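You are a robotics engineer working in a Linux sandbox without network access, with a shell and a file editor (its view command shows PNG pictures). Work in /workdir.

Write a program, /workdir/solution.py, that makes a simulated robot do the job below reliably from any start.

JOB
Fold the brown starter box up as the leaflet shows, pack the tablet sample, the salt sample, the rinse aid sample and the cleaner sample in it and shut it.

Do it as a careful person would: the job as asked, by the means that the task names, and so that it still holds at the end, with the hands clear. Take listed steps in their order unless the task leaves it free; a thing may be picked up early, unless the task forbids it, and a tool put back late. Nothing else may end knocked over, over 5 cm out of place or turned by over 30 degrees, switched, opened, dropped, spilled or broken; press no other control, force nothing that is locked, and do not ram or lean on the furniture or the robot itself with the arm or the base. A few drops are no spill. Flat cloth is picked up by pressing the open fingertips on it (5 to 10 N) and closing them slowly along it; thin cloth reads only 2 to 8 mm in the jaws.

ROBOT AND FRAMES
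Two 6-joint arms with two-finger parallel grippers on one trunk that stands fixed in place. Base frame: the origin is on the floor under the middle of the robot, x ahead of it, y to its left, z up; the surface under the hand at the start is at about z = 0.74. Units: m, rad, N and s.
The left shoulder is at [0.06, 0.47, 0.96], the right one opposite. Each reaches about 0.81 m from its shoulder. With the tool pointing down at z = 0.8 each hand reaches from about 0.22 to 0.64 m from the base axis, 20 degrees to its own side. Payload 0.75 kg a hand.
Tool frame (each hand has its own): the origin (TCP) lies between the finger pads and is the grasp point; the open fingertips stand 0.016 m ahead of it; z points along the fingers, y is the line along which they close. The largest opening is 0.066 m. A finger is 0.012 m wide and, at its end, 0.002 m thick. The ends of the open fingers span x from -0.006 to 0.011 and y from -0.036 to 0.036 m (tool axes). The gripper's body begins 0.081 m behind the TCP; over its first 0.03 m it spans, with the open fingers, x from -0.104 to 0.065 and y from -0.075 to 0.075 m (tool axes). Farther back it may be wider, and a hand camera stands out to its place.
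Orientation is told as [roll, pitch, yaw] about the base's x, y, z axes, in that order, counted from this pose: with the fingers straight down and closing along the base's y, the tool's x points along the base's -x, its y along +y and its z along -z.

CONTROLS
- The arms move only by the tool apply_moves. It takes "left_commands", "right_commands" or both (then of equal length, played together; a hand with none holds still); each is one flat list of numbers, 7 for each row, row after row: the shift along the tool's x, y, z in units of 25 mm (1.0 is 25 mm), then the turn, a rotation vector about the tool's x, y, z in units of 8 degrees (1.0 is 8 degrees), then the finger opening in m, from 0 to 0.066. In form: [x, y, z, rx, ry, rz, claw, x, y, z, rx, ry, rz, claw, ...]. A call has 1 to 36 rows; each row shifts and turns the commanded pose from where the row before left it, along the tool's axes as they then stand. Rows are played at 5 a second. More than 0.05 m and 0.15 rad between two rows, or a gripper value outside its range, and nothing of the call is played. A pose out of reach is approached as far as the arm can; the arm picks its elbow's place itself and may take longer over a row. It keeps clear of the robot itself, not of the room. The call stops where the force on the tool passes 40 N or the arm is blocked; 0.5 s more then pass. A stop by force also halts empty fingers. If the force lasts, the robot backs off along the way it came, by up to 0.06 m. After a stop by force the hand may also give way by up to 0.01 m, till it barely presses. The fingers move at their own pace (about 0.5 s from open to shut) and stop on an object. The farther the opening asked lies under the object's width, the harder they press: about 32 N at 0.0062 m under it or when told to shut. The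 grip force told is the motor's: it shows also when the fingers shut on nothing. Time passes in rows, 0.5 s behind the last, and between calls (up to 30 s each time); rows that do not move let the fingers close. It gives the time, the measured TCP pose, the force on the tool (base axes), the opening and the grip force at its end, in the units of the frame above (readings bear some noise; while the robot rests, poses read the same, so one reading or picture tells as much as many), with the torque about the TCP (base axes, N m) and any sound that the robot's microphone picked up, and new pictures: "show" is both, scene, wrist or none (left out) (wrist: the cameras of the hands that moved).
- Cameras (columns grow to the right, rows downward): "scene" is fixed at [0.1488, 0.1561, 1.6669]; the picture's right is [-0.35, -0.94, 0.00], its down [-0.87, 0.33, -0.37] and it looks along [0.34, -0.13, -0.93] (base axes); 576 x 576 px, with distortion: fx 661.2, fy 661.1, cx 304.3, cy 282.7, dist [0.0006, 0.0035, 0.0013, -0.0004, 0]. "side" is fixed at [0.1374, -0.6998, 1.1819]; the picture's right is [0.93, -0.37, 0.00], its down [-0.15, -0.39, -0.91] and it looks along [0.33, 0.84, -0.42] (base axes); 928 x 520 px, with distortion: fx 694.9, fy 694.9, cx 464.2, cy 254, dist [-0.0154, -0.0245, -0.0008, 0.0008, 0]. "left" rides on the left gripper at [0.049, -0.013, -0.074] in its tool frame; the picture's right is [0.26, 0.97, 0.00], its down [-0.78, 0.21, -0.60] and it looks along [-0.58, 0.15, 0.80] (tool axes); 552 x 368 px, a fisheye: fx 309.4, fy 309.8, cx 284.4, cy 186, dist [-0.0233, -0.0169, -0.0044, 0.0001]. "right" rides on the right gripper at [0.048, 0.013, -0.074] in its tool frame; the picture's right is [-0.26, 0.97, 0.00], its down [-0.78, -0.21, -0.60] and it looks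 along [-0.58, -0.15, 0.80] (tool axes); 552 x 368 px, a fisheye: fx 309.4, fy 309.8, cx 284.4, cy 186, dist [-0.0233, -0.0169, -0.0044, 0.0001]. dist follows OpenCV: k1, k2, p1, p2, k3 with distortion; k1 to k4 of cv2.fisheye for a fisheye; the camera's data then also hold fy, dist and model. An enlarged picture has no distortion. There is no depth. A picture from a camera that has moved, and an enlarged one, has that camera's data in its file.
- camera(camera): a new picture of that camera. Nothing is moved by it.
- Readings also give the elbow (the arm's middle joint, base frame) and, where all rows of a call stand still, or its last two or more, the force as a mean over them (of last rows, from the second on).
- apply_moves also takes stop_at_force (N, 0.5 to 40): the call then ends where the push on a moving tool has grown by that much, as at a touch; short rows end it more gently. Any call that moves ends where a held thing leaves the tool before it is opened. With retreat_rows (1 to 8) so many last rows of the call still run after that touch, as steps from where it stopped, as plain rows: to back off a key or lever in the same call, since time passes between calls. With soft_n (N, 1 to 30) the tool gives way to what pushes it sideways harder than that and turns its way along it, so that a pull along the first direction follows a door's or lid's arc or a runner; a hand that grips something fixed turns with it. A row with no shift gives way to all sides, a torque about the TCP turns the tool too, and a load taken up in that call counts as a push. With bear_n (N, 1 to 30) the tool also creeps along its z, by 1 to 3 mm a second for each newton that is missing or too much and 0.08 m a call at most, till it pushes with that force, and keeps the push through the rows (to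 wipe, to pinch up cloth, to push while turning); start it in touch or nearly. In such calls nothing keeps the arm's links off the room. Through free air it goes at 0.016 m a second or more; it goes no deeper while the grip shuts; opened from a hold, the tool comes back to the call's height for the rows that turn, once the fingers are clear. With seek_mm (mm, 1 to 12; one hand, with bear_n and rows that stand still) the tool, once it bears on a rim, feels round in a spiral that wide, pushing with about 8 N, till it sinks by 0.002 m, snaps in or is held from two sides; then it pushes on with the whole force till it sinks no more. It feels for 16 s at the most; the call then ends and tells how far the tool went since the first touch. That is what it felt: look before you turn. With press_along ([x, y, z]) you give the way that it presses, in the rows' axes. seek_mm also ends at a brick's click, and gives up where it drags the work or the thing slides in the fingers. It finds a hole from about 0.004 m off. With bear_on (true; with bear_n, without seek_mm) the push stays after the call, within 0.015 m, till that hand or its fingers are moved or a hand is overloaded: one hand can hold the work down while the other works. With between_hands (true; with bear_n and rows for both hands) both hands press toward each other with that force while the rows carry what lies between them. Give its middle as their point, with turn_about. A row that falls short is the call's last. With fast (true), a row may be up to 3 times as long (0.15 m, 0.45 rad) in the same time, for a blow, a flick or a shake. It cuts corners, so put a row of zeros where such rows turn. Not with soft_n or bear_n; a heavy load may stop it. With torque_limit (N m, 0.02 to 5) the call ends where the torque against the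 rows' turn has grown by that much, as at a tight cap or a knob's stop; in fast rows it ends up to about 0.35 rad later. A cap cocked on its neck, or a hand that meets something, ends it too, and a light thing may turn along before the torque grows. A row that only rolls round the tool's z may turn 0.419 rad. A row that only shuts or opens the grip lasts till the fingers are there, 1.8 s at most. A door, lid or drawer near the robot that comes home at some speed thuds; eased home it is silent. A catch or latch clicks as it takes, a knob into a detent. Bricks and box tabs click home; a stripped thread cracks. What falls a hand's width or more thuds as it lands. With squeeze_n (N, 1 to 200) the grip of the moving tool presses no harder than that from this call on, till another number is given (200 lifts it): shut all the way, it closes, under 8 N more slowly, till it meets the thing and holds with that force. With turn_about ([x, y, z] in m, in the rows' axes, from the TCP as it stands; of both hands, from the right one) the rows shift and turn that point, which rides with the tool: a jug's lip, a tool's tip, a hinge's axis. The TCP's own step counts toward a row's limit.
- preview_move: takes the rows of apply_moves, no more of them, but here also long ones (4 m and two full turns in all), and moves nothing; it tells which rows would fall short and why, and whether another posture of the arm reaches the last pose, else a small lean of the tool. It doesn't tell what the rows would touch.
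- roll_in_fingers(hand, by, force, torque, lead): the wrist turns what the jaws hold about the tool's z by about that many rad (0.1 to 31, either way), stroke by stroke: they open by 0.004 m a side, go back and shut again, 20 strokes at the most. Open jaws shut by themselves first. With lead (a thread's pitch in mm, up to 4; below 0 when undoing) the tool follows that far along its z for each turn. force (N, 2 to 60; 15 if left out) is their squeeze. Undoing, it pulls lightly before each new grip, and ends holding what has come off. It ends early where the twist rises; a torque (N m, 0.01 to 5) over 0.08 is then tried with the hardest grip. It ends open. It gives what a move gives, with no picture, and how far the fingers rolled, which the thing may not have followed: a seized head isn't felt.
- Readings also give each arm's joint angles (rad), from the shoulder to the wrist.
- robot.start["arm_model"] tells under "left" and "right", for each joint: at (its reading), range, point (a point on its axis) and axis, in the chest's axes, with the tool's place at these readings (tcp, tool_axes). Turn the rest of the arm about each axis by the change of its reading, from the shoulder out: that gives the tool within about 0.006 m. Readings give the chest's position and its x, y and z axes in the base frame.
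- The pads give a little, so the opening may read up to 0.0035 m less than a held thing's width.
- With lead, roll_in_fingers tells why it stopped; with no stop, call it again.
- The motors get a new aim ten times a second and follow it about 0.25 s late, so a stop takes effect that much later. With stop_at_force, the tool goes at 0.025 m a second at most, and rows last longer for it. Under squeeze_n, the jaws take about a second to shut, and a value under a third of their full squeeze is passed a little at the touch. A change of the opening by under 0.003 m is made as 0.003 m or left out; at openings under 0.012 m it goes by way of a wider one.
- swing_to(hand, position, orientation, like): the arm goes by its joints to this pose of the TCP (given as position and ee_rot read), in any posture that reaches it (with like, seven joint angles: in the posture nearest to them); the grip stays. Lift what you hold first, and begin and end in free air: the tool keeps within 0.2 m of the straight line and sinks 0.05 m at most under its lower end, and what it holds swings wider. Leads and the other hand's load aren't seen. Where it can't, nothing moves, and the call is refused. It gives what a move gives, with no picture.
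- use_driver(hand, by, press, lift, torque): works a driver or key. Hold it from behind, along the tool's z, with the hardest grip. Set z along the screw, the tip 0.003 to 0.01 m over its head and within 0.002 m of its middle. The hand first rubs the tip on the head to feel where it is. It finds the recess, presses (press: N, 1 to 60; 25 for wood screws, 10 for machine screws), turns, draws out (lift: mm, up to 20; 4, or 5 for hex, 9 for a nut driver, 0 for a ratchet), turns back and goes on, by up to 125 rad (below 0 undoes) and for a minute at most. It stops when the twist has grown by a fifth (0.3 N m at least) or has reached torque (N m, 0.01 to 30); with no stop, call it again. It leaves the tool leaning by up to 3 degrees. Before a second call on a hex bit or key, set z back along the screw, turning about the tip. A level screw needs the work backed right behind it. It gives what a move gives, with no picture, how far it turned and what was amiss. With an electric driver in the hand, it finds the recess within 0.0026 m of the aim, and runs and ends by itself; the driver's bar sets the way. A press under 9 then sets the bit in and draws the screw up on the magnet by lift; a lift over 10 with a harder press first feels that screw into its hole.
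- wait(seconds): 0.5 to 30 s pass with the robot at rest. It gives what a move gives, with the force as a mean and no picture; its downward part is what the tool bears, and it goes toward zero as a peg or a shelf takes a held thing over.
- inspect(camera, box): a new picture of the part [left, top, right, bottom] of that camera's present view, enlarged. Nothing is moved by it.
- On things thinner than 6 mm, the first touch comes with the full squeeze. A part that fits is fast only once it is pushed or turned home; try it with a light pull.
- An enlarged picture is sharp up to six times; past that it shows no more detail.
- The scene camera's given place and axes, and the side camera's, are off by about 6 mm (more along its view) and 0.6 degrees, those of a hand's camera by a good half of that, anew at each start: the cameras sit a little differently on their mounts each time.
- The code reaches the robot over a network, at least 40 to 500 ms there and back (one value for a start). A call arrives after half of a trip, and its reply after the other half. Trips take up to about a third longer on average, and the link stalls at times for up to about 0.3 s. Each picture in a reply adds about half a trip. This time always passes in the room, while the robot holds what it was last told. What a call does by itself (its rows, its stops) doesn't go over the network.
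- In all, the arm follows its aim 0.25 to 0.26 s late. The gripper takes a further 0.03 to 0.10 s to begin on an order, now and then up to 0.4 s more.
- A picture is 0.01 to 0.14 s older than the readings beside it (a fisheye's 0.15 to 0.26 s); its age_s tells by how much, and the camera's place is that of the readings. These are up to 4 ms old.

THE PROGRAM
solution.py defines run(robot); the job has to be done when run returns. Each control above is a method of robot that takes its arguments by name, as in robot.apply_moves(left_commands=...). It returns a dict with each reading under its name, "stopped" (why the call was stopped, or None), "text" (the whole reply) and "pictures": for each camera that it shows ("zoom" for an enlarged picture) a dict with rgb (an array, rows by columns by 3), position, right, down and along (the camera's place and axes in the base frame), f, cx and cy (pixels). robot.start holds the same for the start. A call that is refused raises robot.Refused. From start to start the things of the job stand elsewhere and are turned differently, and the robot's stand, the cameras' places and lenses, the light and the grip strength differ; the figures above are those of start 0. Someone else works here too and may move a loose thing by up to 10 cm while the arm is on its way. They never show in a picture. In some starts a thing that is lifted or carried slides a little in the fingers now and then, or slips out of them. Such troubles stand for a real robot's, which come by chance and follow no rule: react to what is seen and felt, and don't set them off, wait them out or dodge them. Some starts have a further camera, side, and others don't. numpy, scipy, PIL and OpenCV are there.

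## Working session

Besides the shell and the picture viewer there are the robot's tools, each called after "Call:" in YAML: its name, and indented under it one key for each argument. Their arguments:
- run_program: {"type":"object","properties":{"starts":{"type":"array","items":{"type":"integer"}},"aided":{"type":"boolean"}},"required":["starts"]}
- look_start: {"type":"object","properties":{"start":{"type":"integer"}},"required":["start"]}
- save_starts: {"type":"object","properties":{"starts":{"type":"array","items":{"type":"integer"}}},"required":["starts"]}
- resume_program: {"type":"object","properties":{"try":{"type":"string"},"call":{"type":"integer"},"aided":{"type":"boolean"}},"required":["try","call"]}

Start 0 reads:
time: 0.0
left_position: [0.3986, 0.2343, 0.9799]
left_ee_rot: [0.007, 0.012, -0.004]
left_contact_force: [0.2, -0.6, 0.0]
left_wrist_torque: [0.03, 0.01, 0.03]
left_width: 0.066
left_grip_force: 0.0
left_joint angles: [0.607, 0.213, 0.0, 1.562, 0.002, 1.381, 0.604]
left_elbow: [0.1601, 0.4, 1.241]
right_position: [0.3317, -0.1197, 1.0059]
right_ee_rot: [-0.012, 0.008, 0.005]
right_contact_force: [0.2, 0.1, -0.3]
right_wrist_torque: [-0.02, 0.01, -0.01]
right_width: 0.066
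right_grip_force: 0.2
right_joint angles: [0.911, 0.305, 0.0, 1.34, 0.0, 1.511, 0.906]
right_elbow: [0.1501, -0.3541, 1.2281]
chest position: [-0.0, -0.0, 0.9601]
chest axes: [[1.0, 0.0, 0.0], [0.0, 1.0, 0.0], [0.0, 0.0, 1.0]]
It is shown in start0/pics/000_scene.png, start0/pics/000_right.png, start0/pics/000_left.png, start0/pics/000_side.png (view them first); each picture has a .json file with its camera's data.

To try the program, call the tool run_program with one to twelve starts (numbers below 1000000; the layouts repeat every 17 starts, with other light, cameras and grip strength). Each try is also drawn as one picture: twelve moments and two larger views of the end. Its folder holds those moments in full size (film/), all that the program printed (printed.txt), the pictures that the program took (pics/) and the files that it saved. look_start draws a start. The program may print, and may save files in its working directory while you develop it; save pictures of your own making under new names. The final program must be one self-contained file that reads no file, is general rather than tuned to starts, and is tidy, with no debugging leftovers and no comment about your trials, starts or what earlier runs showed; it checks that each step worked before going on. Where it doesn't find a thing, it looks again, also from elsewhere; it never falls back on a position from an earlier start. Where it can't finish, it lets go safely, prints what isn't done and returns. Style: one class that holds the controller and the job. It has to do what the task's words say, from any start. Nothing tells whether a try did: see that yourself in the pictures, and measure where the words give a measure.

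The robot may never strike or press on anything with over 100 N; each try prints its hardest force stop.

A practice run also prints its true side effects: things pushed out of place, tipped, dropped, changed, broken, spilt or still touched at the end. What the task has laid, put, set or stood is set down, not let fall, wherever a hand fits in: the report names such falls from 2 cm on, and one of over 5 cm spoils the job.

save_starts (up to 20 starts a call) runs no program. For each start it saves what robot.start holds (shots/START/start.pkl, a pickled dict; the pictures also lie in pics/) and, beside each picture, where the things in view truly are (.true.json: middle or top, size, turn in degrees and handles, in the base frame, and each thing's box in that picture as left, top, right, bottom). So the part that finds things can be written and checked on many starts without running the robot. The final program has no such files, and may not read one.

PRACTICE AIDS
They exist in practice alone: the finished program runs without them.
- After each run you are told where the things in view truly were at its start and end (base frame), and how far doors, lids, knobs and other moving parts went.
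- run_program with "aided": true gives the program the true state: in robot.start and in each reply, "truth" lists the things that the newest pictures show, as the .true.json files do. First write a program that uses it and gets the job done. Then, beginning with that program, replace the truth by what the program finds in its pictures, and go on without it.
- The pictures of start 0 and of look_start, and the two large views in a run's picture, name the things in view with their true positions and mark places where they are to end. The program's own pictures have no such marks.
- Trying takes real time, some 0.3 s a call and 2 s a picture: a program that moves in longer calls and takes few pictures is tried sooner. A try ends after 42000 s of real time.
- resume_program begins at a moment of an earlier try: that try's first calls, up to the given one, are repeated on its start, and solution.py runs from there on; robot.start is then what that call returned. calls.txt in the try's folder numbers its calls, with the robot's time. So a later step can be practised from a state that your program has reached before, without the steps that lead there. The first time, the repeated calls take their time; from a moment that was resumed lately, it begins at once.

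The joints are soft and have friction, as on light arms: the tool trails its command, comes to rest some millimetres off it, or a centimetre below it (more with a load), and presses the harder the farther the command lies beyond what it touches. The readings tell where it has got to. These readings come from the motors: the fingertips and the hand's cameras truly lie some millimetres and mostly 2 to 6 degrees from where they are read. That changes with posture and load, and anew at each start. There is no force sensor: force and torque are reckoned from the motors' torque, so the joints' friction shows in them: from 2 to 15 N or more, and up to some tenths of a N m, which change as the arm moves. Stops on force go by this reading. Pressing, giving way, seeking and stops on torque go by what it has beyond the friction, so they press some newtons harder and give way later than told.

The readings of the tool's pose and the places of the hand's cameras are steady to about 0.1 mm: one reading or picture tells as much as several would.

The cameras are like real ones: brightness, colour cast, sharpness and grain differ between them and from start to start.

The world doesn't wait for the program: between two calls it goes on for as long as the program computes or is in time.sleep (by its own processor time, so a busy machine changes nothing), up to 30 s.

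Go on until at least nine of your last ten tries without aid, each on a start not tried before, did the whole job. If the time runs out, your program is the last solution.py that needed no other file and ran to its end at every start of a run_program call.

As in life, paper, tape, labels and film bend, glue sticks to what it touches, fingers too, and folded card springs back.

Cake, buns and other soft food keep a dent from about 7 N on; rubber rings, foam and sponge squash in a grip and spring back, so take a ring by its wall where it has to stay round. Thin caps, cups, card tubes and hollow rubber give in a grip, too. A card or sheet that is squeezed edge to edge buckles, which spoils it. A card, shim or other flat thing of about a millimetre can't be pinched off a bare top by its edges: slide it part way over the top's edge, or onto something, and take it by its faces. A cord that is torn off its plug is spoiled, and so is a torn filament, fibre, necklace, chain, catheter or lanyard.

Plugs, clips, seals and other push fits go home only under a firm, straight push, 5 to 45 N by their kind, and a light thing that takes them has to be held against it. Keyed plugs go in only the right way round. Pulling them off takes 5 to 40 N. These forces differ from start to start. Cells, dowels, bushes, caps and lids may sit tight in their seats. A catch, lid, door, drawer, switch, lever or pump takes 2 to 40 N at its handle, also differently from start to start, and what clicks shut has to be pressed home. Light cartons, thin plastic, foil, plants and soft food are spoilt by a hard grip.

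```bash
cd /workdir; ls -laR . | head -50; cat start0/pics/*.json; nproc; free -g; python3 -V
```

```text
.:
total 16
drwxr-xr-x  4 agent agent 4096 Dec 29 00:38 .
drwxr-xr-x 22 root  root  4096 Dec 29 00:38 ..
drwxr-xr-x  2 agent agent 4096 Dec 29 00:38 pics
drwxr-xr-x  3 agent agent 4096 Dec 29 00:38 start0

./pics:
total 8
drwxr-xr-x 2 agent agent 4096 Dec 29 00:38 .
drwxr-xr-x 4 agent agent 4096 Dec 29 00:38 ..

./start0:
total 12
drwxr-xr-x 3 agent agent 4096 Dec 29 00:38 .
drwxr-xr-x 4 agent agent 4096 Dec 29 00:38 ..
drwxr-xr-x 2 agent agent 4096 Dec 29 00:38 pics

./start0/pics:
total 1688
drwxr-xr-x 2 agent agent   4096 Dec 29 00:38 .
drwxr-xr-x 3 agent agent   4096 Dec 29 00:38 ..
-rw-r--r-- 1 agent agent    275 Jan  1  1970 000_left.json
-rw-r--r-- 1 agent agent 306813 Jan  1  1970 000_left.png
-rw-r--r-- 1 agent agent    278 Jan  1  1970 000_right.json
-rw-r--r-- 1 agent agent 283006 Jan  1  1970 000_right.png
-rw-r--r-- 1 agent agent    274 Jan  1  1970 000_scene.json
-rw-r--r-- 1 agent agent 480752 Jan  1  1970 000_scene.png
-rw-r--r-- 1 agent agent    276 Jan  1  1970 000_side.json
-rw-r--r-- 1 agent agent 622811 Jan  1  1970 000_side.png
{"position": [0.3508, 0.2205, 1.0542], "right": [-0.253, 0.9674, 0.0092], "down": [0.7824, 0.1991, 0.5901], "along": [0.5691, 0.1565, -0.8073], "f": 309.4, "cx": 284.4, "cy": 186.0, "fy": 309.8, "dist": [-0.0233, -0.0169, -0.0044, 0.0001], "model": "fisheye", "age_s": 0.189}{"position": [0.283, -0.1058, 1.0802], "right": [0.2517, 0.9677, -0.0144], "down": [0.7811, -0.1944, 0.5934], "along": [0.5714, -0.1607, -0.8047], "f": 309.4, "cx": 284.4, "cy": 186.0, "fy": 309.8, "dist": [-0.0233, -0.0169, -0.0044, 0.0001], "model": "fisheye", "age_s": 0.237}{"position": [0.1488, 0.1561, 1.6669], "right": [-0.352, -0.936, 0.0], "down":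 [-0.8714, 0.3277, -0.3651], "along": [0.3417, -0.1285, -0.931], "f": 661.2, "cx": 304.3, "cy": 282.7, "fy": 661.1, "dist": [0.0006, 0.0035, 0.0013, -0.0004, 0], "model": "radial", "age_s": 0.117}{"position": [0.1374, -0.6998, 1.1819], "right": [0.93, -0.3675, 0.0], "down": [-0.1538, -0.3893, -0.9082], "along": [0.3338, 0.8446, -0.4186], "f": 694.9, "cx": 464.2, "cy": 254.0, "fy": 694.9, "dist": [-0.0154, -0.0245, -0.0008, 0.0008, 0], "model": "radial", "age_s": 0.12}2
               total        used        free      shared  buff/cache   available
Mem:               3           0           3           0           0           3
Swap:              0           0           0
Python 3.13.15
```

View /workdir/start0/pics/000_scene.png

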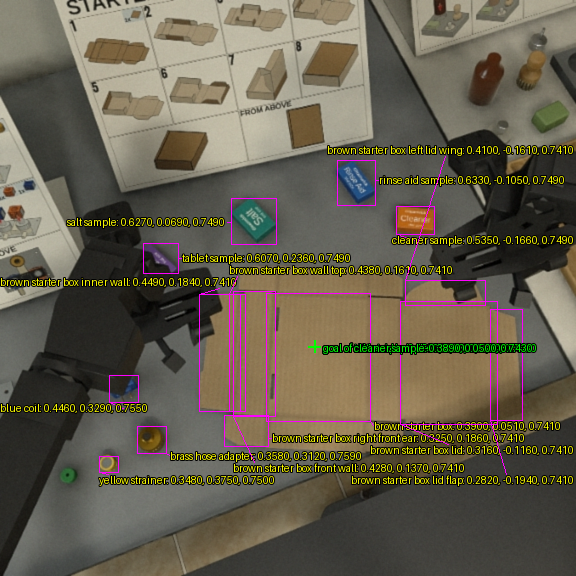

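View /workdir/start0/pics/000_side.png

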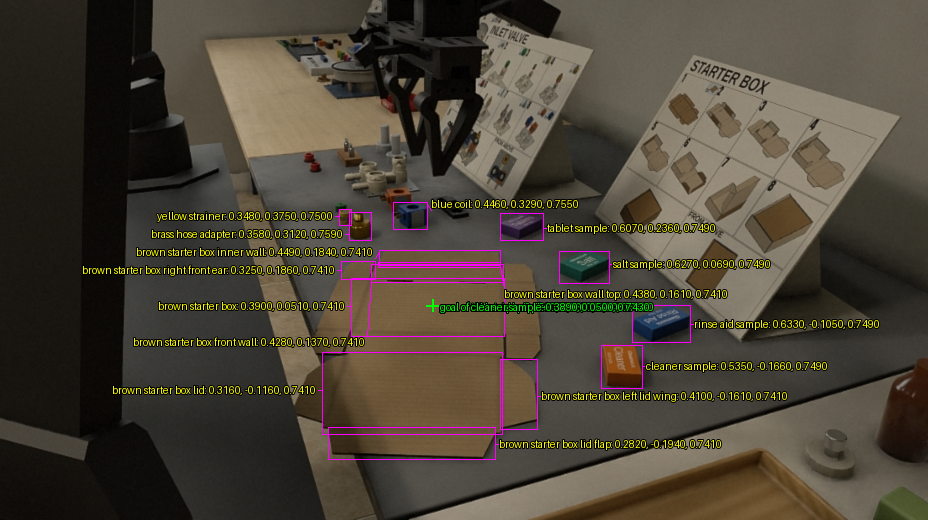

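View /workdir/start0/pics/000_left.png

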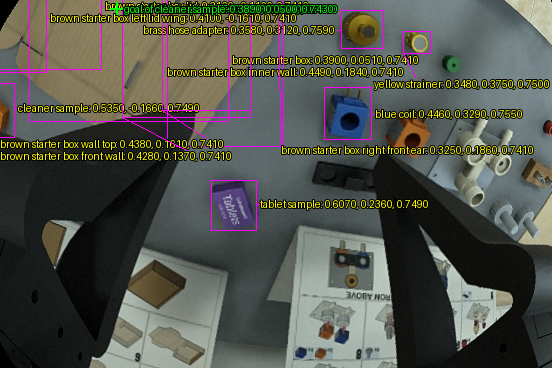

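View /workdir/start0/pics/000_right.png

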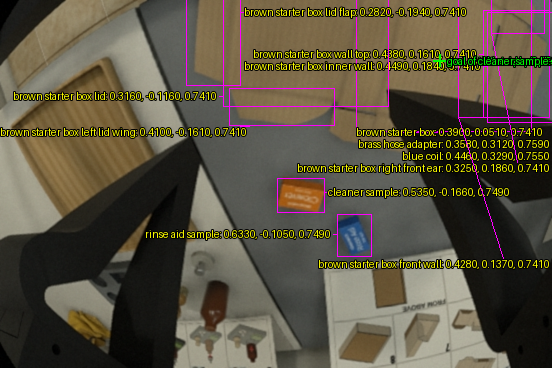

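Call:
save_starts:
  starts: [0,1,2,3,4,5,6,7,8,9,10,11,12,13,14,15,16]

```text
shots/0: start.pkl, pics/000_scene.true.json, pics/000_right.true.json, pics/000_left.true.json, pics/000_side.true.json
shots/1: start.pkl, pics/000_scene.true.json, pics/000_right.true.json, pics/000_left.true.json, pics/000_side.true.json
shots/2: start.pkl, pics/000_scene.true.json, pics/000_right.true.json, pics/000_left.true.json, pics/000_side.true.json
shots/3: start.pkl, pics/000_scene.true.json, pics/000_right.true.json, pics/000_left.true.json, pics/000_side.true.json
shots/4: start.pkl, pics/000_scene.true.json, pics/000_right.true.json, pics/000_left.true.json, pics/000_side.true.json
shots/5: start.pkl, pics/000_scene.true.json, pics/000_right.true.json, pics/000_left.true.json, pics/000_side.true.json
shots/6: start.pkl, pics/000_scene.true.json, pics/000_right.true.json, pics/000_left.true.json, pics/000_side.true.json
shots/7: start.pkl, pics/000_scene.true.json, pics/000_right.true.json, pics/000_left.true.json, pics/000_side.true.json
shots/8: start.pkl, pics/000_scene.true.json, pics/000_right.true.json, pics/000_left.true.json, pics/000_side.true.json
shots/9: start.pkl, pics/000_scene.true.json, pics/000_right.true.json, pics/000_left.true.json, pics/000_side.true.json
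shots/10: start.pkl, pics/000_scene.true.json, pics/000_right.true.json, pics/000_left.true.json, pics/000_side.true.json
shots/11: start.pkl, pics/000_scene.true.json, pics/000_right.true.json, pics/000_left.true.json, pics/000_side.true.json
shots/12: start.pkl, pics/000_scene.true.json, pics/000_right.true.json, pics/000_left.true.json, pics/000_side.true.json
shots/13: start.pkl, pics/000_scene.true.json, pics/000_right.true.json, pics/000_left.true.json, pics/000_side.true.json
shots/14: start.pkl, pics/000_scene.true.json, pics/000_right.true.json, pics/000_left.true.json, pics/000_side.true.json
shots/15: start.pkl, pics/000_scene.true.json, pics/000_right.true.json, pics/000_left.true.json, pics/000_side.true.json
shots/16: start.pkl, pics/000_scene.true.json, pics/000_right.true.json, pics/000_left.true.json, pics/000_side.true.json
```

```bash
cd /workdir; ls -R shots/0; cat shots/0/pics/000_scene.true.json; python3 -c "
import pickle
d=pickle.load(open('shots/0/start.pkl','rb'))
for k,v in d.items():
    if k!='pictures': print(k, v)
    else:
        for c,p in v.items(): print(c,{a:(b if a!='rgb' else b.shape) for a,b in p.items()})
"; pip list 2>/dev/null
```

```text
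shots/0:
pics
start.pkl

shots/0/pics:
000_left.json
000_left.png
000_left.true.json
000_right.json
000_right.png
000_right.true.json
000_scene.json
000_scene.png
000_scene.true.json
000_side.json
000_side.png
000_side.true.json
{"time_s": 0.0, "things": [{"name": "brown starter box", "centre": [0.39, 0.051, 0.741], "size": [0.183, 0.143, 0.003], "yaw": 156.0, "tilt": 0, "foot_top_z": [0.74, 0.743], "box": [266, 293, 370, 421]}, {"name": "tablet sample", "centre": [0.607, 0.236, 0.749], "size": [0.062, 0.04, 0.018], "yaw": 27.0, "tilt": 0, "foot_top_z": [0.74, 0.758], "box": [143, 243, 178, 273]}, {"name": "brown starter box inside", "top": [0.389, 0.05, 0.743], "size": [0.156, 0.106], "yaw": 156.0}, {"name": "salt sample", "centre": [0.627, 0.069, 0.749], "size": [0.062, 0.04, 0.018], "yaw": 21.0, "tilt": 0, "foot_top_z": [0.74, 0.758], "box": [231, 198, 276, 244]}, {"name": "rinse aid sample", "centre": [0.633, -0.105, 0.749], "size": [0.064, 0.032, 0.018], "yaw": -170.0, "tilt": 0, "foot_top_z": [0.74, 0.758], "box": [337, 160, 375, 205]}, {"name": "cleaner sample", "centre": [0.535, -0.166, 0.749], "size": [0.056, 0.036, 0.018], "yaw": -116.0, "tilt": 0, "foot_top_z": [0.74, 0.758], "box": [396, 206, 434, 234]}, {"name": "brass hose adapter", "centre": [0.358, 0.312, 0.759], "size": [0.034, 0.034, 0.038], "yaw": -90.0, "tilt": 0, "foot_top_z": [0.74, 0.778], "box": [137, 426, 166, 453]}, {"name": "blue coil", "centre": [0.446, 0.329, 0.755], "size": [0.036, 0.051, 0.03], "yaw": -83.0, "tilt": 0, "foot_top_z": [0.74, 0.77], "box": [109, 375, 138, 402]}, {"name": "brown starter box inner wall", "centre": [0.449, 0.184, 0.741], "handles": [[0.454, 0.197, 0.741]], "moves": "turns", "axis": [0.91, -0.4, 0.0], "pivot": [0.44, 0.164, 0.741], "now": 0.0, "shut_open": [90.0,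 0.0], "box": [199, 294, 240, 411]}, {"name": "brown starter box wall top", "centre": [0.438, 0.161, 0.741], "moves": "turns", "axis": [0.91, -0.4, 0.0], "pivot": [0.437, 0.158, 0.741], "now": -0.0, "shut_open": [90.0, 0.0], "box": [229, 294, 245, 411]}, {"name": "brown starter box right front ear", "centre": [0.325, 0.186, 0.741], "handles": [[0.337, 0.204, 0.741]], "moves": "turns", "axis": [0.91, -0.4, 0.0], "pivot": [0.312, 0.16, 0.741], "now": -0.0, "shut_open": [90.0, 0.0], "box": [224, 415, 268, 446]}, {"name": "brown starter box front wall", "centre": [0.428, 0.137, 0.741], "moves": "turns", "axis": [0.91, -0.4, 0.0], "pivot": [0.419, 0.117, 0.741], "now": -0.0, "shut_open": [90.0, 0.0], "box": [233, 291, 275, 416]}, {"name": "brown starter box lid", "centre": [0.316, -0.116, 0.741], "moves": "turns", "axis": [-0.91, 0.4, 0.0], "pivot": [0.343, -0.055, 0.741], "now": -0.0, "shut_open": [90.0, 0.0], "box": [400, 301, 497, 424]}, {"name": "yellow strainer", "centre": [0.348, 0.375, 0.75], "size": [0.019, 0.019, 0.02], "yaw": -90.0, "tilt": 0, "foot_top_z": [0.74, 0.76], "box": [99, 456, 118, 472]}, {"name": "brown starter box left lid wing", "centre": [0.41, -0.161, 0.741], "handles": [[0.417, -0.175, 0.741]], "moves": "turns", "axis": [-0.4, -0.91, 0.0], "pivot": [0.395, -0.152, 0.741], "now": 0.0, "shut_open": [90.0, 0.0], "box": [405, 280, 485, 305]}, {"name": "brown starter box lid flap", "centre": [0.282, -0.194, 0.741], "handles": [[0.277, -0.204, 0.741]], "moves": "turns", "axis": [-0.91, 0.4, 0.0], "pivot": [0.289, -0.177, 0.741], "now": 0.0, "shut_open": [90.0, 0.0], "box": [490, 309, 522, 420]}]}stopped None
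text time: 0.0
left_position: [0.3986, 0.2343, 0.9799]
left_ee_rot: [0.007, 0.012, -0.004]
left_contact_force: [0.2, -0.6, 0.0]
left_wrist_torque: [0.03, 0.01, 0.03]
left_width: 0.066
left_grip_force: 0.0
left_joint angles: [0.607, 0.213, 0.0, 1.562, 0.002, 1.381, 0.604]
left_elbow: [0.1601, 0.4, 1.241]
right_position: [0.3317, -0.1197, 1.0059]
right_ee_rot: [-0.012, 0.008, 0.005]
right_contact_force: [0.2, 0.1, -0.3]
right_wrist_torque: [-0.02, 0.01, -0.01]
right_width: 0.066
right_grip_force: 0.2
right_joint angles: [0.911, 0.305, 0.0, 1.34, 0.0, 1.511, 0.906]
right_elbow: [0.1501, -0.3541, 1.2281]
chest position: [-0.0, -0.0, 0.9601]
chest axes: [[1.0, 0.0, 0.0], [0.0, 1.0, 0.0], [0.0, 0.0, 1.0]]
time 0.0
left_position [0.3986, 0.2343, 0.9799]
left_ee_rot [0.007, 0.012, -0.004]
left_contact_force [0.2, -0.6, 0.0]
left_wrist_torque [0.03, 0.01, 0.03]
left_width 0.066
left_grip_force 0.0
left_joint angles [0.607, 0.213, 0.0, 1.562, 0.002, 1.381, 0.604]
left_elbow [0.1601, 0.4, 1.241]
right_position [0.3317, -0.1197, 1.0059]
right_ee_rot [-0.012, 0.008, 0.005]
right_contact_force [0.2, 0.1, -0.3]
right_wrist_torque [-0.02, 0.01, -0.01]
right_width 0.066
right_grip_force 0.2
right_joint angles [0.911, 0.305, 0.0, 1.34, 0.0, 1.511, 0.906]
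right_elbow [0.1501, -0.3541, 1.2281]
chest position [-0.0, -0.0, 0.9601]
chest axes [[1.0, 0.0, 0.0], [0.0, 1.0, 0.0], [0.0, 0.0, 1.0]]
scene {'position': array([0.1488, 0.1561, 1.6669]), 'right': array([-0.352, -0.936,  0.   ]), 'down': array([-0.8714,  0.3277, -0.3651]), 'along': array([ 0.3417, -0.1285, -0.931 ]), 'f': 661.2, 'cx': 304.3, 'cy': 282.7, 'fy': 661.1, 'dist': array([ 0.0006,  0.0035,  0.0013, -0.0004,  0.    ]), 'model': 'radial', 'age_s': 0.117, 'rgb': (576, 576, 3)}
right {'position': array([ 0.283 , -0.1058,  1.0802]), 'right': array([ 0.2517,  0.9677, -0.0144]), 'down': array([ 0.7811, -0.1944,  0.5934]), 'along': array([ 0.5714, -0.1607, -0.8047]), 'f': 309.4, 'cx': 284.4, 'cy': 186.0, 'fy': 309.8, 'dist': array([-0.0233, -0.0169, -0.0044,  0.0001]), 'model': 'fisheye', 'age_s': 0.237, 'rgb': (368, 552, 3)}
left {'position': array([0.3508, 0.2205, 1.0542]), 'right': array([-0.253 ,  0.9674,  0.0092]), 'down': array([0.7824, 0.1991, 0.5901]), 'along': array([ 0.5691,  0.1565, -0.8073]), 'f': 309.4, 'cx': 284.4, 'cy': 186.0, 'fy': 309.8, 'dist': array([-0.0233, -0.0169, -0.0044,  0.0001]), 'model': 'fisheye', 'age_s': 0.189, 'rgb': (368, 552, 3)}
side {'position': array([ 0.1374, -0.6998,  1.1819]), 'right': array([ 0.93  , -0.3675,  0.    ]), 'down': array([-0.1538, -0.3893, -0.9082]), 'along': array([ 0.3338,  0.8446, -0.4186]), 'f': 694.9, 'cx': 464.2, 'cy': 254.0, 'fy': 694.9, 'dist': array([-0.0154, -0.0245, -0.0008,  0.0008,  0.    ]), 'model': 'radial', 'age_s': 0.12, 'rgb': (520, 928, 3)}
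arm_model {'left': {'at': [0.60755, 0.2138, 0.0, 1.56137, 0.0014, 1.38108, 0.60353], 'range': [[-3.05433, 3.05433], [-1.81514, 1.22173], [0.0, 0.0], [0.03491, 3.10669], [-3.05433, 3.05433], [-1.8326, 2.19911], [-3.05433, 3.05433]], 'point': [[0.06, 0.47, -0.048], [0.06, 0.47, 0.0], [0.06, 0.47, 0.0], [0.16, 0.4004, 0.2805], [0.3208, 0.2887, 0.24], [0.4012, 0.2328, 0.2197], [0.3999, 0.2335, 0.1149]], 'axis': [[0.0, 0.0, -1.0], [0.5709, 0.821, 0.0], [0.0, 0.0, 0.0], [0.5709, 0.821, 0.0], [-0.804, 0.559, 0.2029], [0.5706, 0.8212, -0.0013], [0.0128, -0.0073, 0.9999]], 'slides': [False, False, False, False, False, False, False], 'tcp': [0.3987, 0.2342, 0.0199], 'tool_axes': [[-0.9999, 0.0029, 0.012], [0.003, 1.0, 0.0072], [-0.012, 0.0073, -0.9999]]}, 'right': {'at': [0.91141, 0.30613, 0.0, 1.33971, 0.00035, 1.51163, 0.90617], 'range': [[-3.05433, 3.05433], [-1.81514, 1.22173], [0.0, 0.0], [0.03491, 3.10669], [-3.05433, 3.05433], [-1.8326, 2.19911], [-3.05433, 3.05433]], 'point': [[0.06, -0.47, -0.0481], [0.06, -0.47, 0.0], [0.06, -0.47, 0.0], [0.1502, -0.3537, 0.2681], [0.2723, -0.1961, 0.2531], [0.3334, -0.1172, 0.2457], [0.3324, -0.1185, 0.1409]], 'axis': [[0.0, 0.0, 1.0], [-0.7904, 0.6126, 0.0], [0.0, 0.0, 0.0], [-0.7904, 0.6126, 0.0], [0.6109, 0.7881, -0.0748], [-0.7903, 0.6127, 0.0003], [-0.0099, -0.0123, -0.9999]], 'slides': [False, False, False, False, False, False, False], 'tcp': [0.3315, -0.1197, 0.0459], 'tool_axes': [[-0.9999, -0.0044, 0.0092], [-0.0045, 0.9999, -0.0122], [-0.0091, -0.0123, -0.9999]]}}
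```

```bash
cd /workdir; mkdir -p dev view; cat > dev/mont.py <<'E'
import sys, cv2, numpy as np
def mont(files,out,cols,scale=1.0,label=True):
    ims=[]
    for f in files:
        im=cv2.imread(f)
        if im is None: continue
        im=cv2.resize(im,None,fx=scale,fy=scale,interpolation=cv2.INTER_AREA if scale<1 else cv2.INTER_CUBIC)
        if label: cv2.putText(im,f[-28:],(3,14),0,0.45,(0,255,255),1)
        ims.append(im)
    h=max(i.shape[0] for i in ims); w=max(i.shape[1] for i in ims)
    rows=(len(ims)+cols-1)//cols
    M=np.zeros((rows*h,cols*w,3),np.uint8)
    for k,i in enumerate(ims):
        M[k//cols*h:k//cols*h+i.shape[0],k%cols*w:k%cols*w+i.shape[1]]=i
    cv2.imwrite(out,M)
if __name__=='__main__':
    mont(sys.argv[4:],sys.argv[1],int(sys.argv[2]),float(sys.argv[3]))
E
python3 dev/mont.py view/a.png 3 1 shots/{0,1,2,3,4,5,6,7,8}/pics/000_scene.png; python3 dev/mont.py view/b.png 3 1 shots/{9,10,11,12,13,14,15,16}/pics/000_scene.png
python3 - <<'E'
import json,pickle
for s in range(17):
    t=json.load(open(f'shots/{s}/pics/000_scene.true.json'))['things']
    d=pickle.load(open(f'shots/{s}/start.pkl','rb'))
    print(s,list(d['pictures']), d['left_position'],d['right_position'], d['chest position'])
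    for x in t:
        if 'sample' in x['name'] or x['name'].endswith(' box') or 'inside' in x['name']:
            print('   ',x['name'],x.get('centre',x.get('top')),x['size'],x['yaw'])
E
which gcc g++ cc; python3 -c "import mujoco"; python3 -c "import matplotlib"; python3 -c "import cv2,scipy,numpy;print(cv2.__version__,scipy.__version__,numpy.__version__)"
```

```text
0 ['scene', 'right', 'left', 'side'] [0.3986, 0.2343, 0.9799] [0.3317, -0.1197, 1.0059] [-0.0, -0.0, 0.9601]
    brown starter box [0.39, 0.051, 0.741] [0.183, 0.143, 0.003] 156.0
    tablet sample [0.607, 0.236, 0.749] [0.062, 0.04, 0.018] 27.0
    brown starter box inside [0.389, 0.05, 0.743] [0.156, 0.106] 156.0
    salt sample [0.627, 0.069, 0.749] [0.062, 0.04, 0.018] 21.0
    rinse aid sample [0.633, -0.105, 0.749] [0.064, 0.032, 0.018] -170.0
    cleaner sample [0.535, -0.166, 0.749] [0.056, 0.036, 0.018] -116.0
1 ['scene', 'right', 'left', 'side'] [0.3655, 0.2023, 1.0466] [0.3362, -0.1046, 0.9844] [0.0001, -0.0, 0.9601]
    brown starter box [0.405, 0.105, 0.741] [0.183, 0.143, 0.003] 176.0
    tablet sample [0.585, 0.256, 0.749] [0.062, 0.04, 0.018] -92.0
    brown starter box inside [0.404, 0.104, 0.743] [0.156, 0.106] 176.0
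    salt sample [0.627, 0.126, 0.749] [0.062, 0.04, 0.018] -14.0
    rinse aid sample [0.592, -0.025, 0.749] [0.064, 0.032, 0.018] 100.0
    cleaner sample [0.61, -0.139, 0.749] [0.056, 0.036, 0.018] -23.0
2 ['scene', 'right', 'left', 'side'] [0.3458, 0.0658, 1.0023] [0.32, -0.1492, 1.0377] [-0.0, 0.0, 0.96]
    brown starter box [0.418, -0.124, 0.741] [0.183, 0.143, 0.003] -179.0
    tablet sample [0.667, 0.157, 0.749] [0.062, 0.04, 0.018] -34.0
    brown starter box inside [0.418, -0.126, 0.743] [0.156, 0.106] -179.0
    salt sample [0.63, -0.095, 0.749] [0.062, 0.04, 0.018] -176.0
    rinse aid sample [0.554, 0.07, 0.749] [0.064, 0.032, 0.018] 153.0
    cleaner sample [0.67, -0.219, 0.749] [0.056, 0.036, 0.018] 61.0
3 ['scene', 'right', 'left', 'side'] [0.3479, 0.0555, 0.988] [0.3876, -0.2219, 1.0014] [-0.0001, -0.0001, 0.96]
    brown starter box [0.395, -0.025, 0.741] [0.183, 0.143, 0.003] 179.0
    tablet sample [0.606, -0.083, 0.749] [0.062, 0.04, 0.018] 175.0
    brown starter box inside [0.395, -0.026, 0.743] [0.156, 0.106] 179.0
    salt sample [0.604, 0.042, 0.749] [0.062, 0.04, 0.018] -166.0
    rinse aid sample [0.677, -0.167, 0.749] [0.064, 0.032, 0.018] -104.0
    cleaner sample [0.595, -0.258, 0.749] [0.056, 0.036, 0.018] 136.0
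4 ['scene', 'right', 'left', 'side'] [0.3834, 0.1633, 0.977] [0.3345, -0.1116, 1.0427] [0.0, 0.0002, 0.9599]
    brown starter box [0.368, -0.049, 0.741] [0.183, 0.143, 0.003] 151.0
    tablet sample [0.554, 0.244, 0.749] [0.062, 0.04, 0.018] 157.0
    brown starter box inside [0.367, -0.05, 0.743] [0.156, 0.106] 151.0
    salt sample [0.619, 0.115, 0.749] [0.062, 0.04, 0.018] 91.0
    rinse aid sample [0.547, -0.094, 0.749] [0.064, 0.032, 0.018] 59.0
    cleaner sample [0.665, -0.121, 0.749] [0.056, 0.036, 0.018] 89.0
5 ['scene', 'right', 'left', 'side'] [0.281, 0.066, 1.0753] [0.4118, -0.2854, 1.0461] [-0.0002, -0.0001, 0.9599]
    brown starter box [0.378, -0.123, 0.741] [0.183, 0.143, 0.003] -1.0
    tablet sample [0.614, 0.151, 0.749] [0.062, 0.04, 0.018] -50.0
    brown starter box inside [0.378, -0.122, 0.743] [0.156, 0.106] -1.0
    salt sample [0.561, 0.038, 0.749] [0.062, 0.04, 0.018] -157.0
    rinse aid sample [0.602, -0.102, 0.749] [0.064, 0.032, 0.018] -140.0
    cleaner sample [0.658, -0.312, 0.749] [0.056, 0.036, 0.018] -125.0
6 ['scene', 'right', 'left', 'side'] [0.3488, 0.2291, 1.071] [0.3901, -0.1464, 0.968] [0.0001, -0.0001, 0.96]
    brown starter box [0.399, 0.09, 0.741] [0.183, 0.143, 0.003] 160.0
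    tablet sample [0.622, 0.137, 0.749] [0.062, 0.04, 0.018] 44.0
    brown starter box inside [0.399, 0.089, 0.743] [0.156, 0.106] 160.0
    salt sample [0.639, 0.243, 0.749] [0.062, 0.04, 0.018] -158.0
    rinse aid sample [0.593, -0.091, 0.749] [0.064, 0.032, 0.018] 31.0
    cleaner sample [0.556, -0.172, 0.749] [0.056, 0.036, 0.018] 140.0
7 ['scene', 'right', 'left', 'side'] [0.3392, 0.0943, 1.0066] [0.4015, -0.2277, 0.9883] [-0.0, -0.0001, 0.96]
    brown starter box [0.379, -0.05, 0.741] [0.183, 0.143, 0.003] 162.0
    tablet sample [0.583, 0.183, 0.749] [0.062, 0.04, 0.018] 42.0
    brown starter box inside [0.379, -0.051, 0.743] [0.156, 0.106] 162.0
    salt sample [0.56, -0.197, 0.749] [0.062, 0.04, 0.018] 115.0
    rinse aid sample [0.572, 0.077, 0.749] [0.064, 0.032, 0.018] 102.0
    cleaner sample [0.648, -0.222, 0.749] [0.056, 0.036, 0.018] -134.0
8 ['scene', 'right', 'left', 'side'] [0.3959, 0.1299, 0.9736] [0.3773, -0.1759, 0.9766] [-0.0001, 0.0001, 0.9599]
    brown starter box [0.368, -0.008, 0.741] [0.183, 0.143, 0.003] -156.0
    tablet sample [0.673, -0.124, 0.749] [0.062, 0.04, 0.018] 150.0
    brown starter box inside [0.368, -0.009, 0.743] [0.156, 0.106] -156.0
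    salt sample [0.525, 0.195, 0.749] [0.062, 0.04, 0.018] 36.0
    rinse aid sample [0.59, -0.015, 0.749] [0.064, 0.032, 0.018] -23.0
    cleaner sample [0.63, -0.212, 0.749] [0.056, 0.036, 0.018] -139.0
9 ['scene', 'right', 'left', 'side'] [0.4032, 0.2344, 0.9793] [0.277, -0.0815, 1.071] [0.0003, 0.0001, 0.9601]
    brown starter box [0.445, 0.059, 0.741] [0.183, 0.143, 0.003] 27.0
    tablet sample [0.657, 0.218, 0.749] [0.062, 0.04, 0.018] 3.0
    brown starter box inside [0.444, 0.061, 0.743] [0.156, 0.106] 27.0
    salt sample [0.657, 0.123, 0.749] [0.062, 0.04, 0.018] 34.0
    rinse aid sample [0.592, -0.12, 0.749] [0.064, 0.032, 0.018] -135.0
    cleaner sample [0.677, -0.156, 0.749] [0.056, 0.036, 0.018] -76.0
10 ['scene', 'right', 'left', 'side'] [0.3744, 0.1845, 1.0149] [0.3266, -0.7171, 1.0657] [-0.0001, -0.0001, 0.96]
    brown starter box [0.415, 0.012, 0.741] [0.183, 0.143, 0.003] -174.0
    tablet sample [0.655, 0.252, 0.749] [0.062, 0.04, 0.018] -73.0
    brown starter box inside [0.415, 0.01, 0.743] [0.156, 0.106] -174.0
    salt sample [0.629, 0.135, 0.749] [0.062, 0.04, 0.018] -91.0
    rinse aid sample [0.673, -0.157, 0.749] [0.064, 0.032, 0.018] -172.0
    cleaner sample [0.729, -0.252, 0.749] [0.056, 0.036, 0.018] 52.0
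11 ['scene', 'right', 'left', 'side'] [0.3444, 0.0729, 0.9749] [0.3838, -0.2917, 1.0078] [-0.0, -0.0001, 0.9601]
    brown starter box [0.367, -0.141, 0.741] [0.183, 0.143, 0.003] 170.0
    tablet sample [0.529, 0.119, 0.749] [0.062, 0.04, 0.018] -55.0
    brown starter box inside [0.367, -0.143, 0.743] [0.156, 0.106] 170.0
    salt sample [0.55, 0.016, 0.749] [0.062, 0.04, 0.018] 83.0
    rinse aid sample [0.602, -0.072, 0.749] [0.064, 0.032, 0.018] -34.0
    cleaner sample [0.555, -0.207, 0.749] [0.056, 0.036, 0.018] 42.0
12 ['scene', 'right', 'left', 'side'] [0.3448, 0.2368, 1.0675] [0.3389, -0.0933, 1.0213] [-0.0, 0.0001, 0.96]
    brown starter box [0.428, 0.08, 0.741] [0.183, 0.143, 0.003] 171.0
    tablet sample [0.618, 0.274, 0.749] [0.062, 0.04, 0.018] -47.0
    brown starter box inside [0.428, 0.078, 0.743] [0.156, 0.106] 171.0
    salt sample [0.638, 0.182, 0.749] [0.062, 0.04, 0.018] 92.0
    rinse aid sample [0.638, -0.112, 0.749] [0.064, 0.032, 0.018] 176.0
    cleaner sample [0.628, 0.062, 0.749] [0.056, 0.036, 0.018] -57.0
13 ['scene', 'right', 'left', 'side'] [0.278, 0.0784, 1.0602] [0.3685, -0.2612, 1.0129] [0.0, 0.0, 0.9599]
    brown starter box [0.407, -0.02, 0.741] [0.183, 0.143, 0.003] 153.0
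    tablet sample [0.592, 0.169, 0.749] [0.062, 0.04, 0.018] -118.0
    brown starter box inside [0.407, -0.021, 0.743] [0.156, 0.106] 153.0
    salt sample [0.6, -0.082, 0.749] [0.062, 0.04, 0.018] 4.0
    rinse aid sample [0.615, -0.185, 0.749] [0.064, 0.032, 0.018] 9.0
    cleaner sample [0.632, -0.266, 0.749] [0.056, 0.036, 0.018] 26.0
14 ['scene', 'right', 'left', 'side'] [0.4134, 0.2552, 1.0378] [0.2805, -0.0669, 1.0532] [0.0001, -0.0001, 0.96]
    brown starter box [0.456, 0.046, 0.741] [0.183, 0.143, 0.003] 144.0
    tablet sample [0.689, 0.316, 0.749] [0.062, 0.04, 0.018] -30.0
    brown starter box inside [0.455, 0.045, 0.743] [0.156, 0.106] 144.0
    salt sample [0.629, 0.231, 0.749] [0.062, 0.04, 0.018] 173.0
    rinse aid sample [0.51, -0.207, 0.749] [0.064, 0.032, 0.018] 83.0
    cleaner sample [0.64, -0.136, 0.749] [0.056, 0.036, 0.018] 103.0
15 ['scene', 'right', 'left', 'side'] [0.3766, 0.2361, 0.9656] [0.3381, -0.0974, 0.9987] [-0.0001, 0.0001, 0.9602]
    brown starter box [0.42, 0.073, 0.741] [0.183, 0.143, 0.003] 152.0
    tablet sample [0.622, 0.22, 0.749] [0.062, 0.04, 0.018] 5.0
    brown starter box inside [0.419, 0.071, 0.743] [0.156, 0.106] 152.0
    salt sample [0.669, 0.13, 0.749] [0.062, 0.04, 0.018] 85.0
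    rinse aid sample [0.623, -0.113, 0.749] [0.064, 0.032, 0.018] 171.0
    cleaner sample [0.59, -0.037, 0.749] [0.056, 0.036, 0.018] 52.0
16 ['scene', 'right', 'left', 'side'] [0.3777, 0.1762, 0.9942] [0.3931, -0.1378, 0.9676] [0.0, -0.0002, 0.96]
    brown starter box [0.413, -0.031, 0.741] [0.183, 0.143, 0.003] 9.0
    tablet sample [0.568, 0.232, 0.749] [0.062, 0.04, 0.018] -132.0
    brown starter box inside [0.413, -0.029, 0.743] [0.156, 0.106] 9.0
    salt sample [0.628, -0.077, 0.749] [0.062, 0.04, 0.018] -165.0
    rinse aid sample [0.637, -0.148, 0.749] [0.064, 0.032, 0.018] -175.0
    cleaner sample [0.616, 0.066, 0.749] [0.056, 0.036, 0.018] 0.0
4.12.0 1.16.1 2.3.5which: no gcc in (/usr/local/sbin:/usr/local/bin:/usr/sbin:/usr/bin:/sbin:/bin)
which: no g++ in (/usr/local/sbin:/usr/local/bin:/usr/sbin:/usr/bin:/sbin:/bin)
which: no cc in (/usr/local/sbin:/usr/local/bin:/usr/sbin:/usr/bin:/sbin:/bin)
Traceback (most recent call last):
  File "<string>", line 1, in <module>
    import matplotlib
ModuleNotFoundError: No module named 'matplotlib'
```

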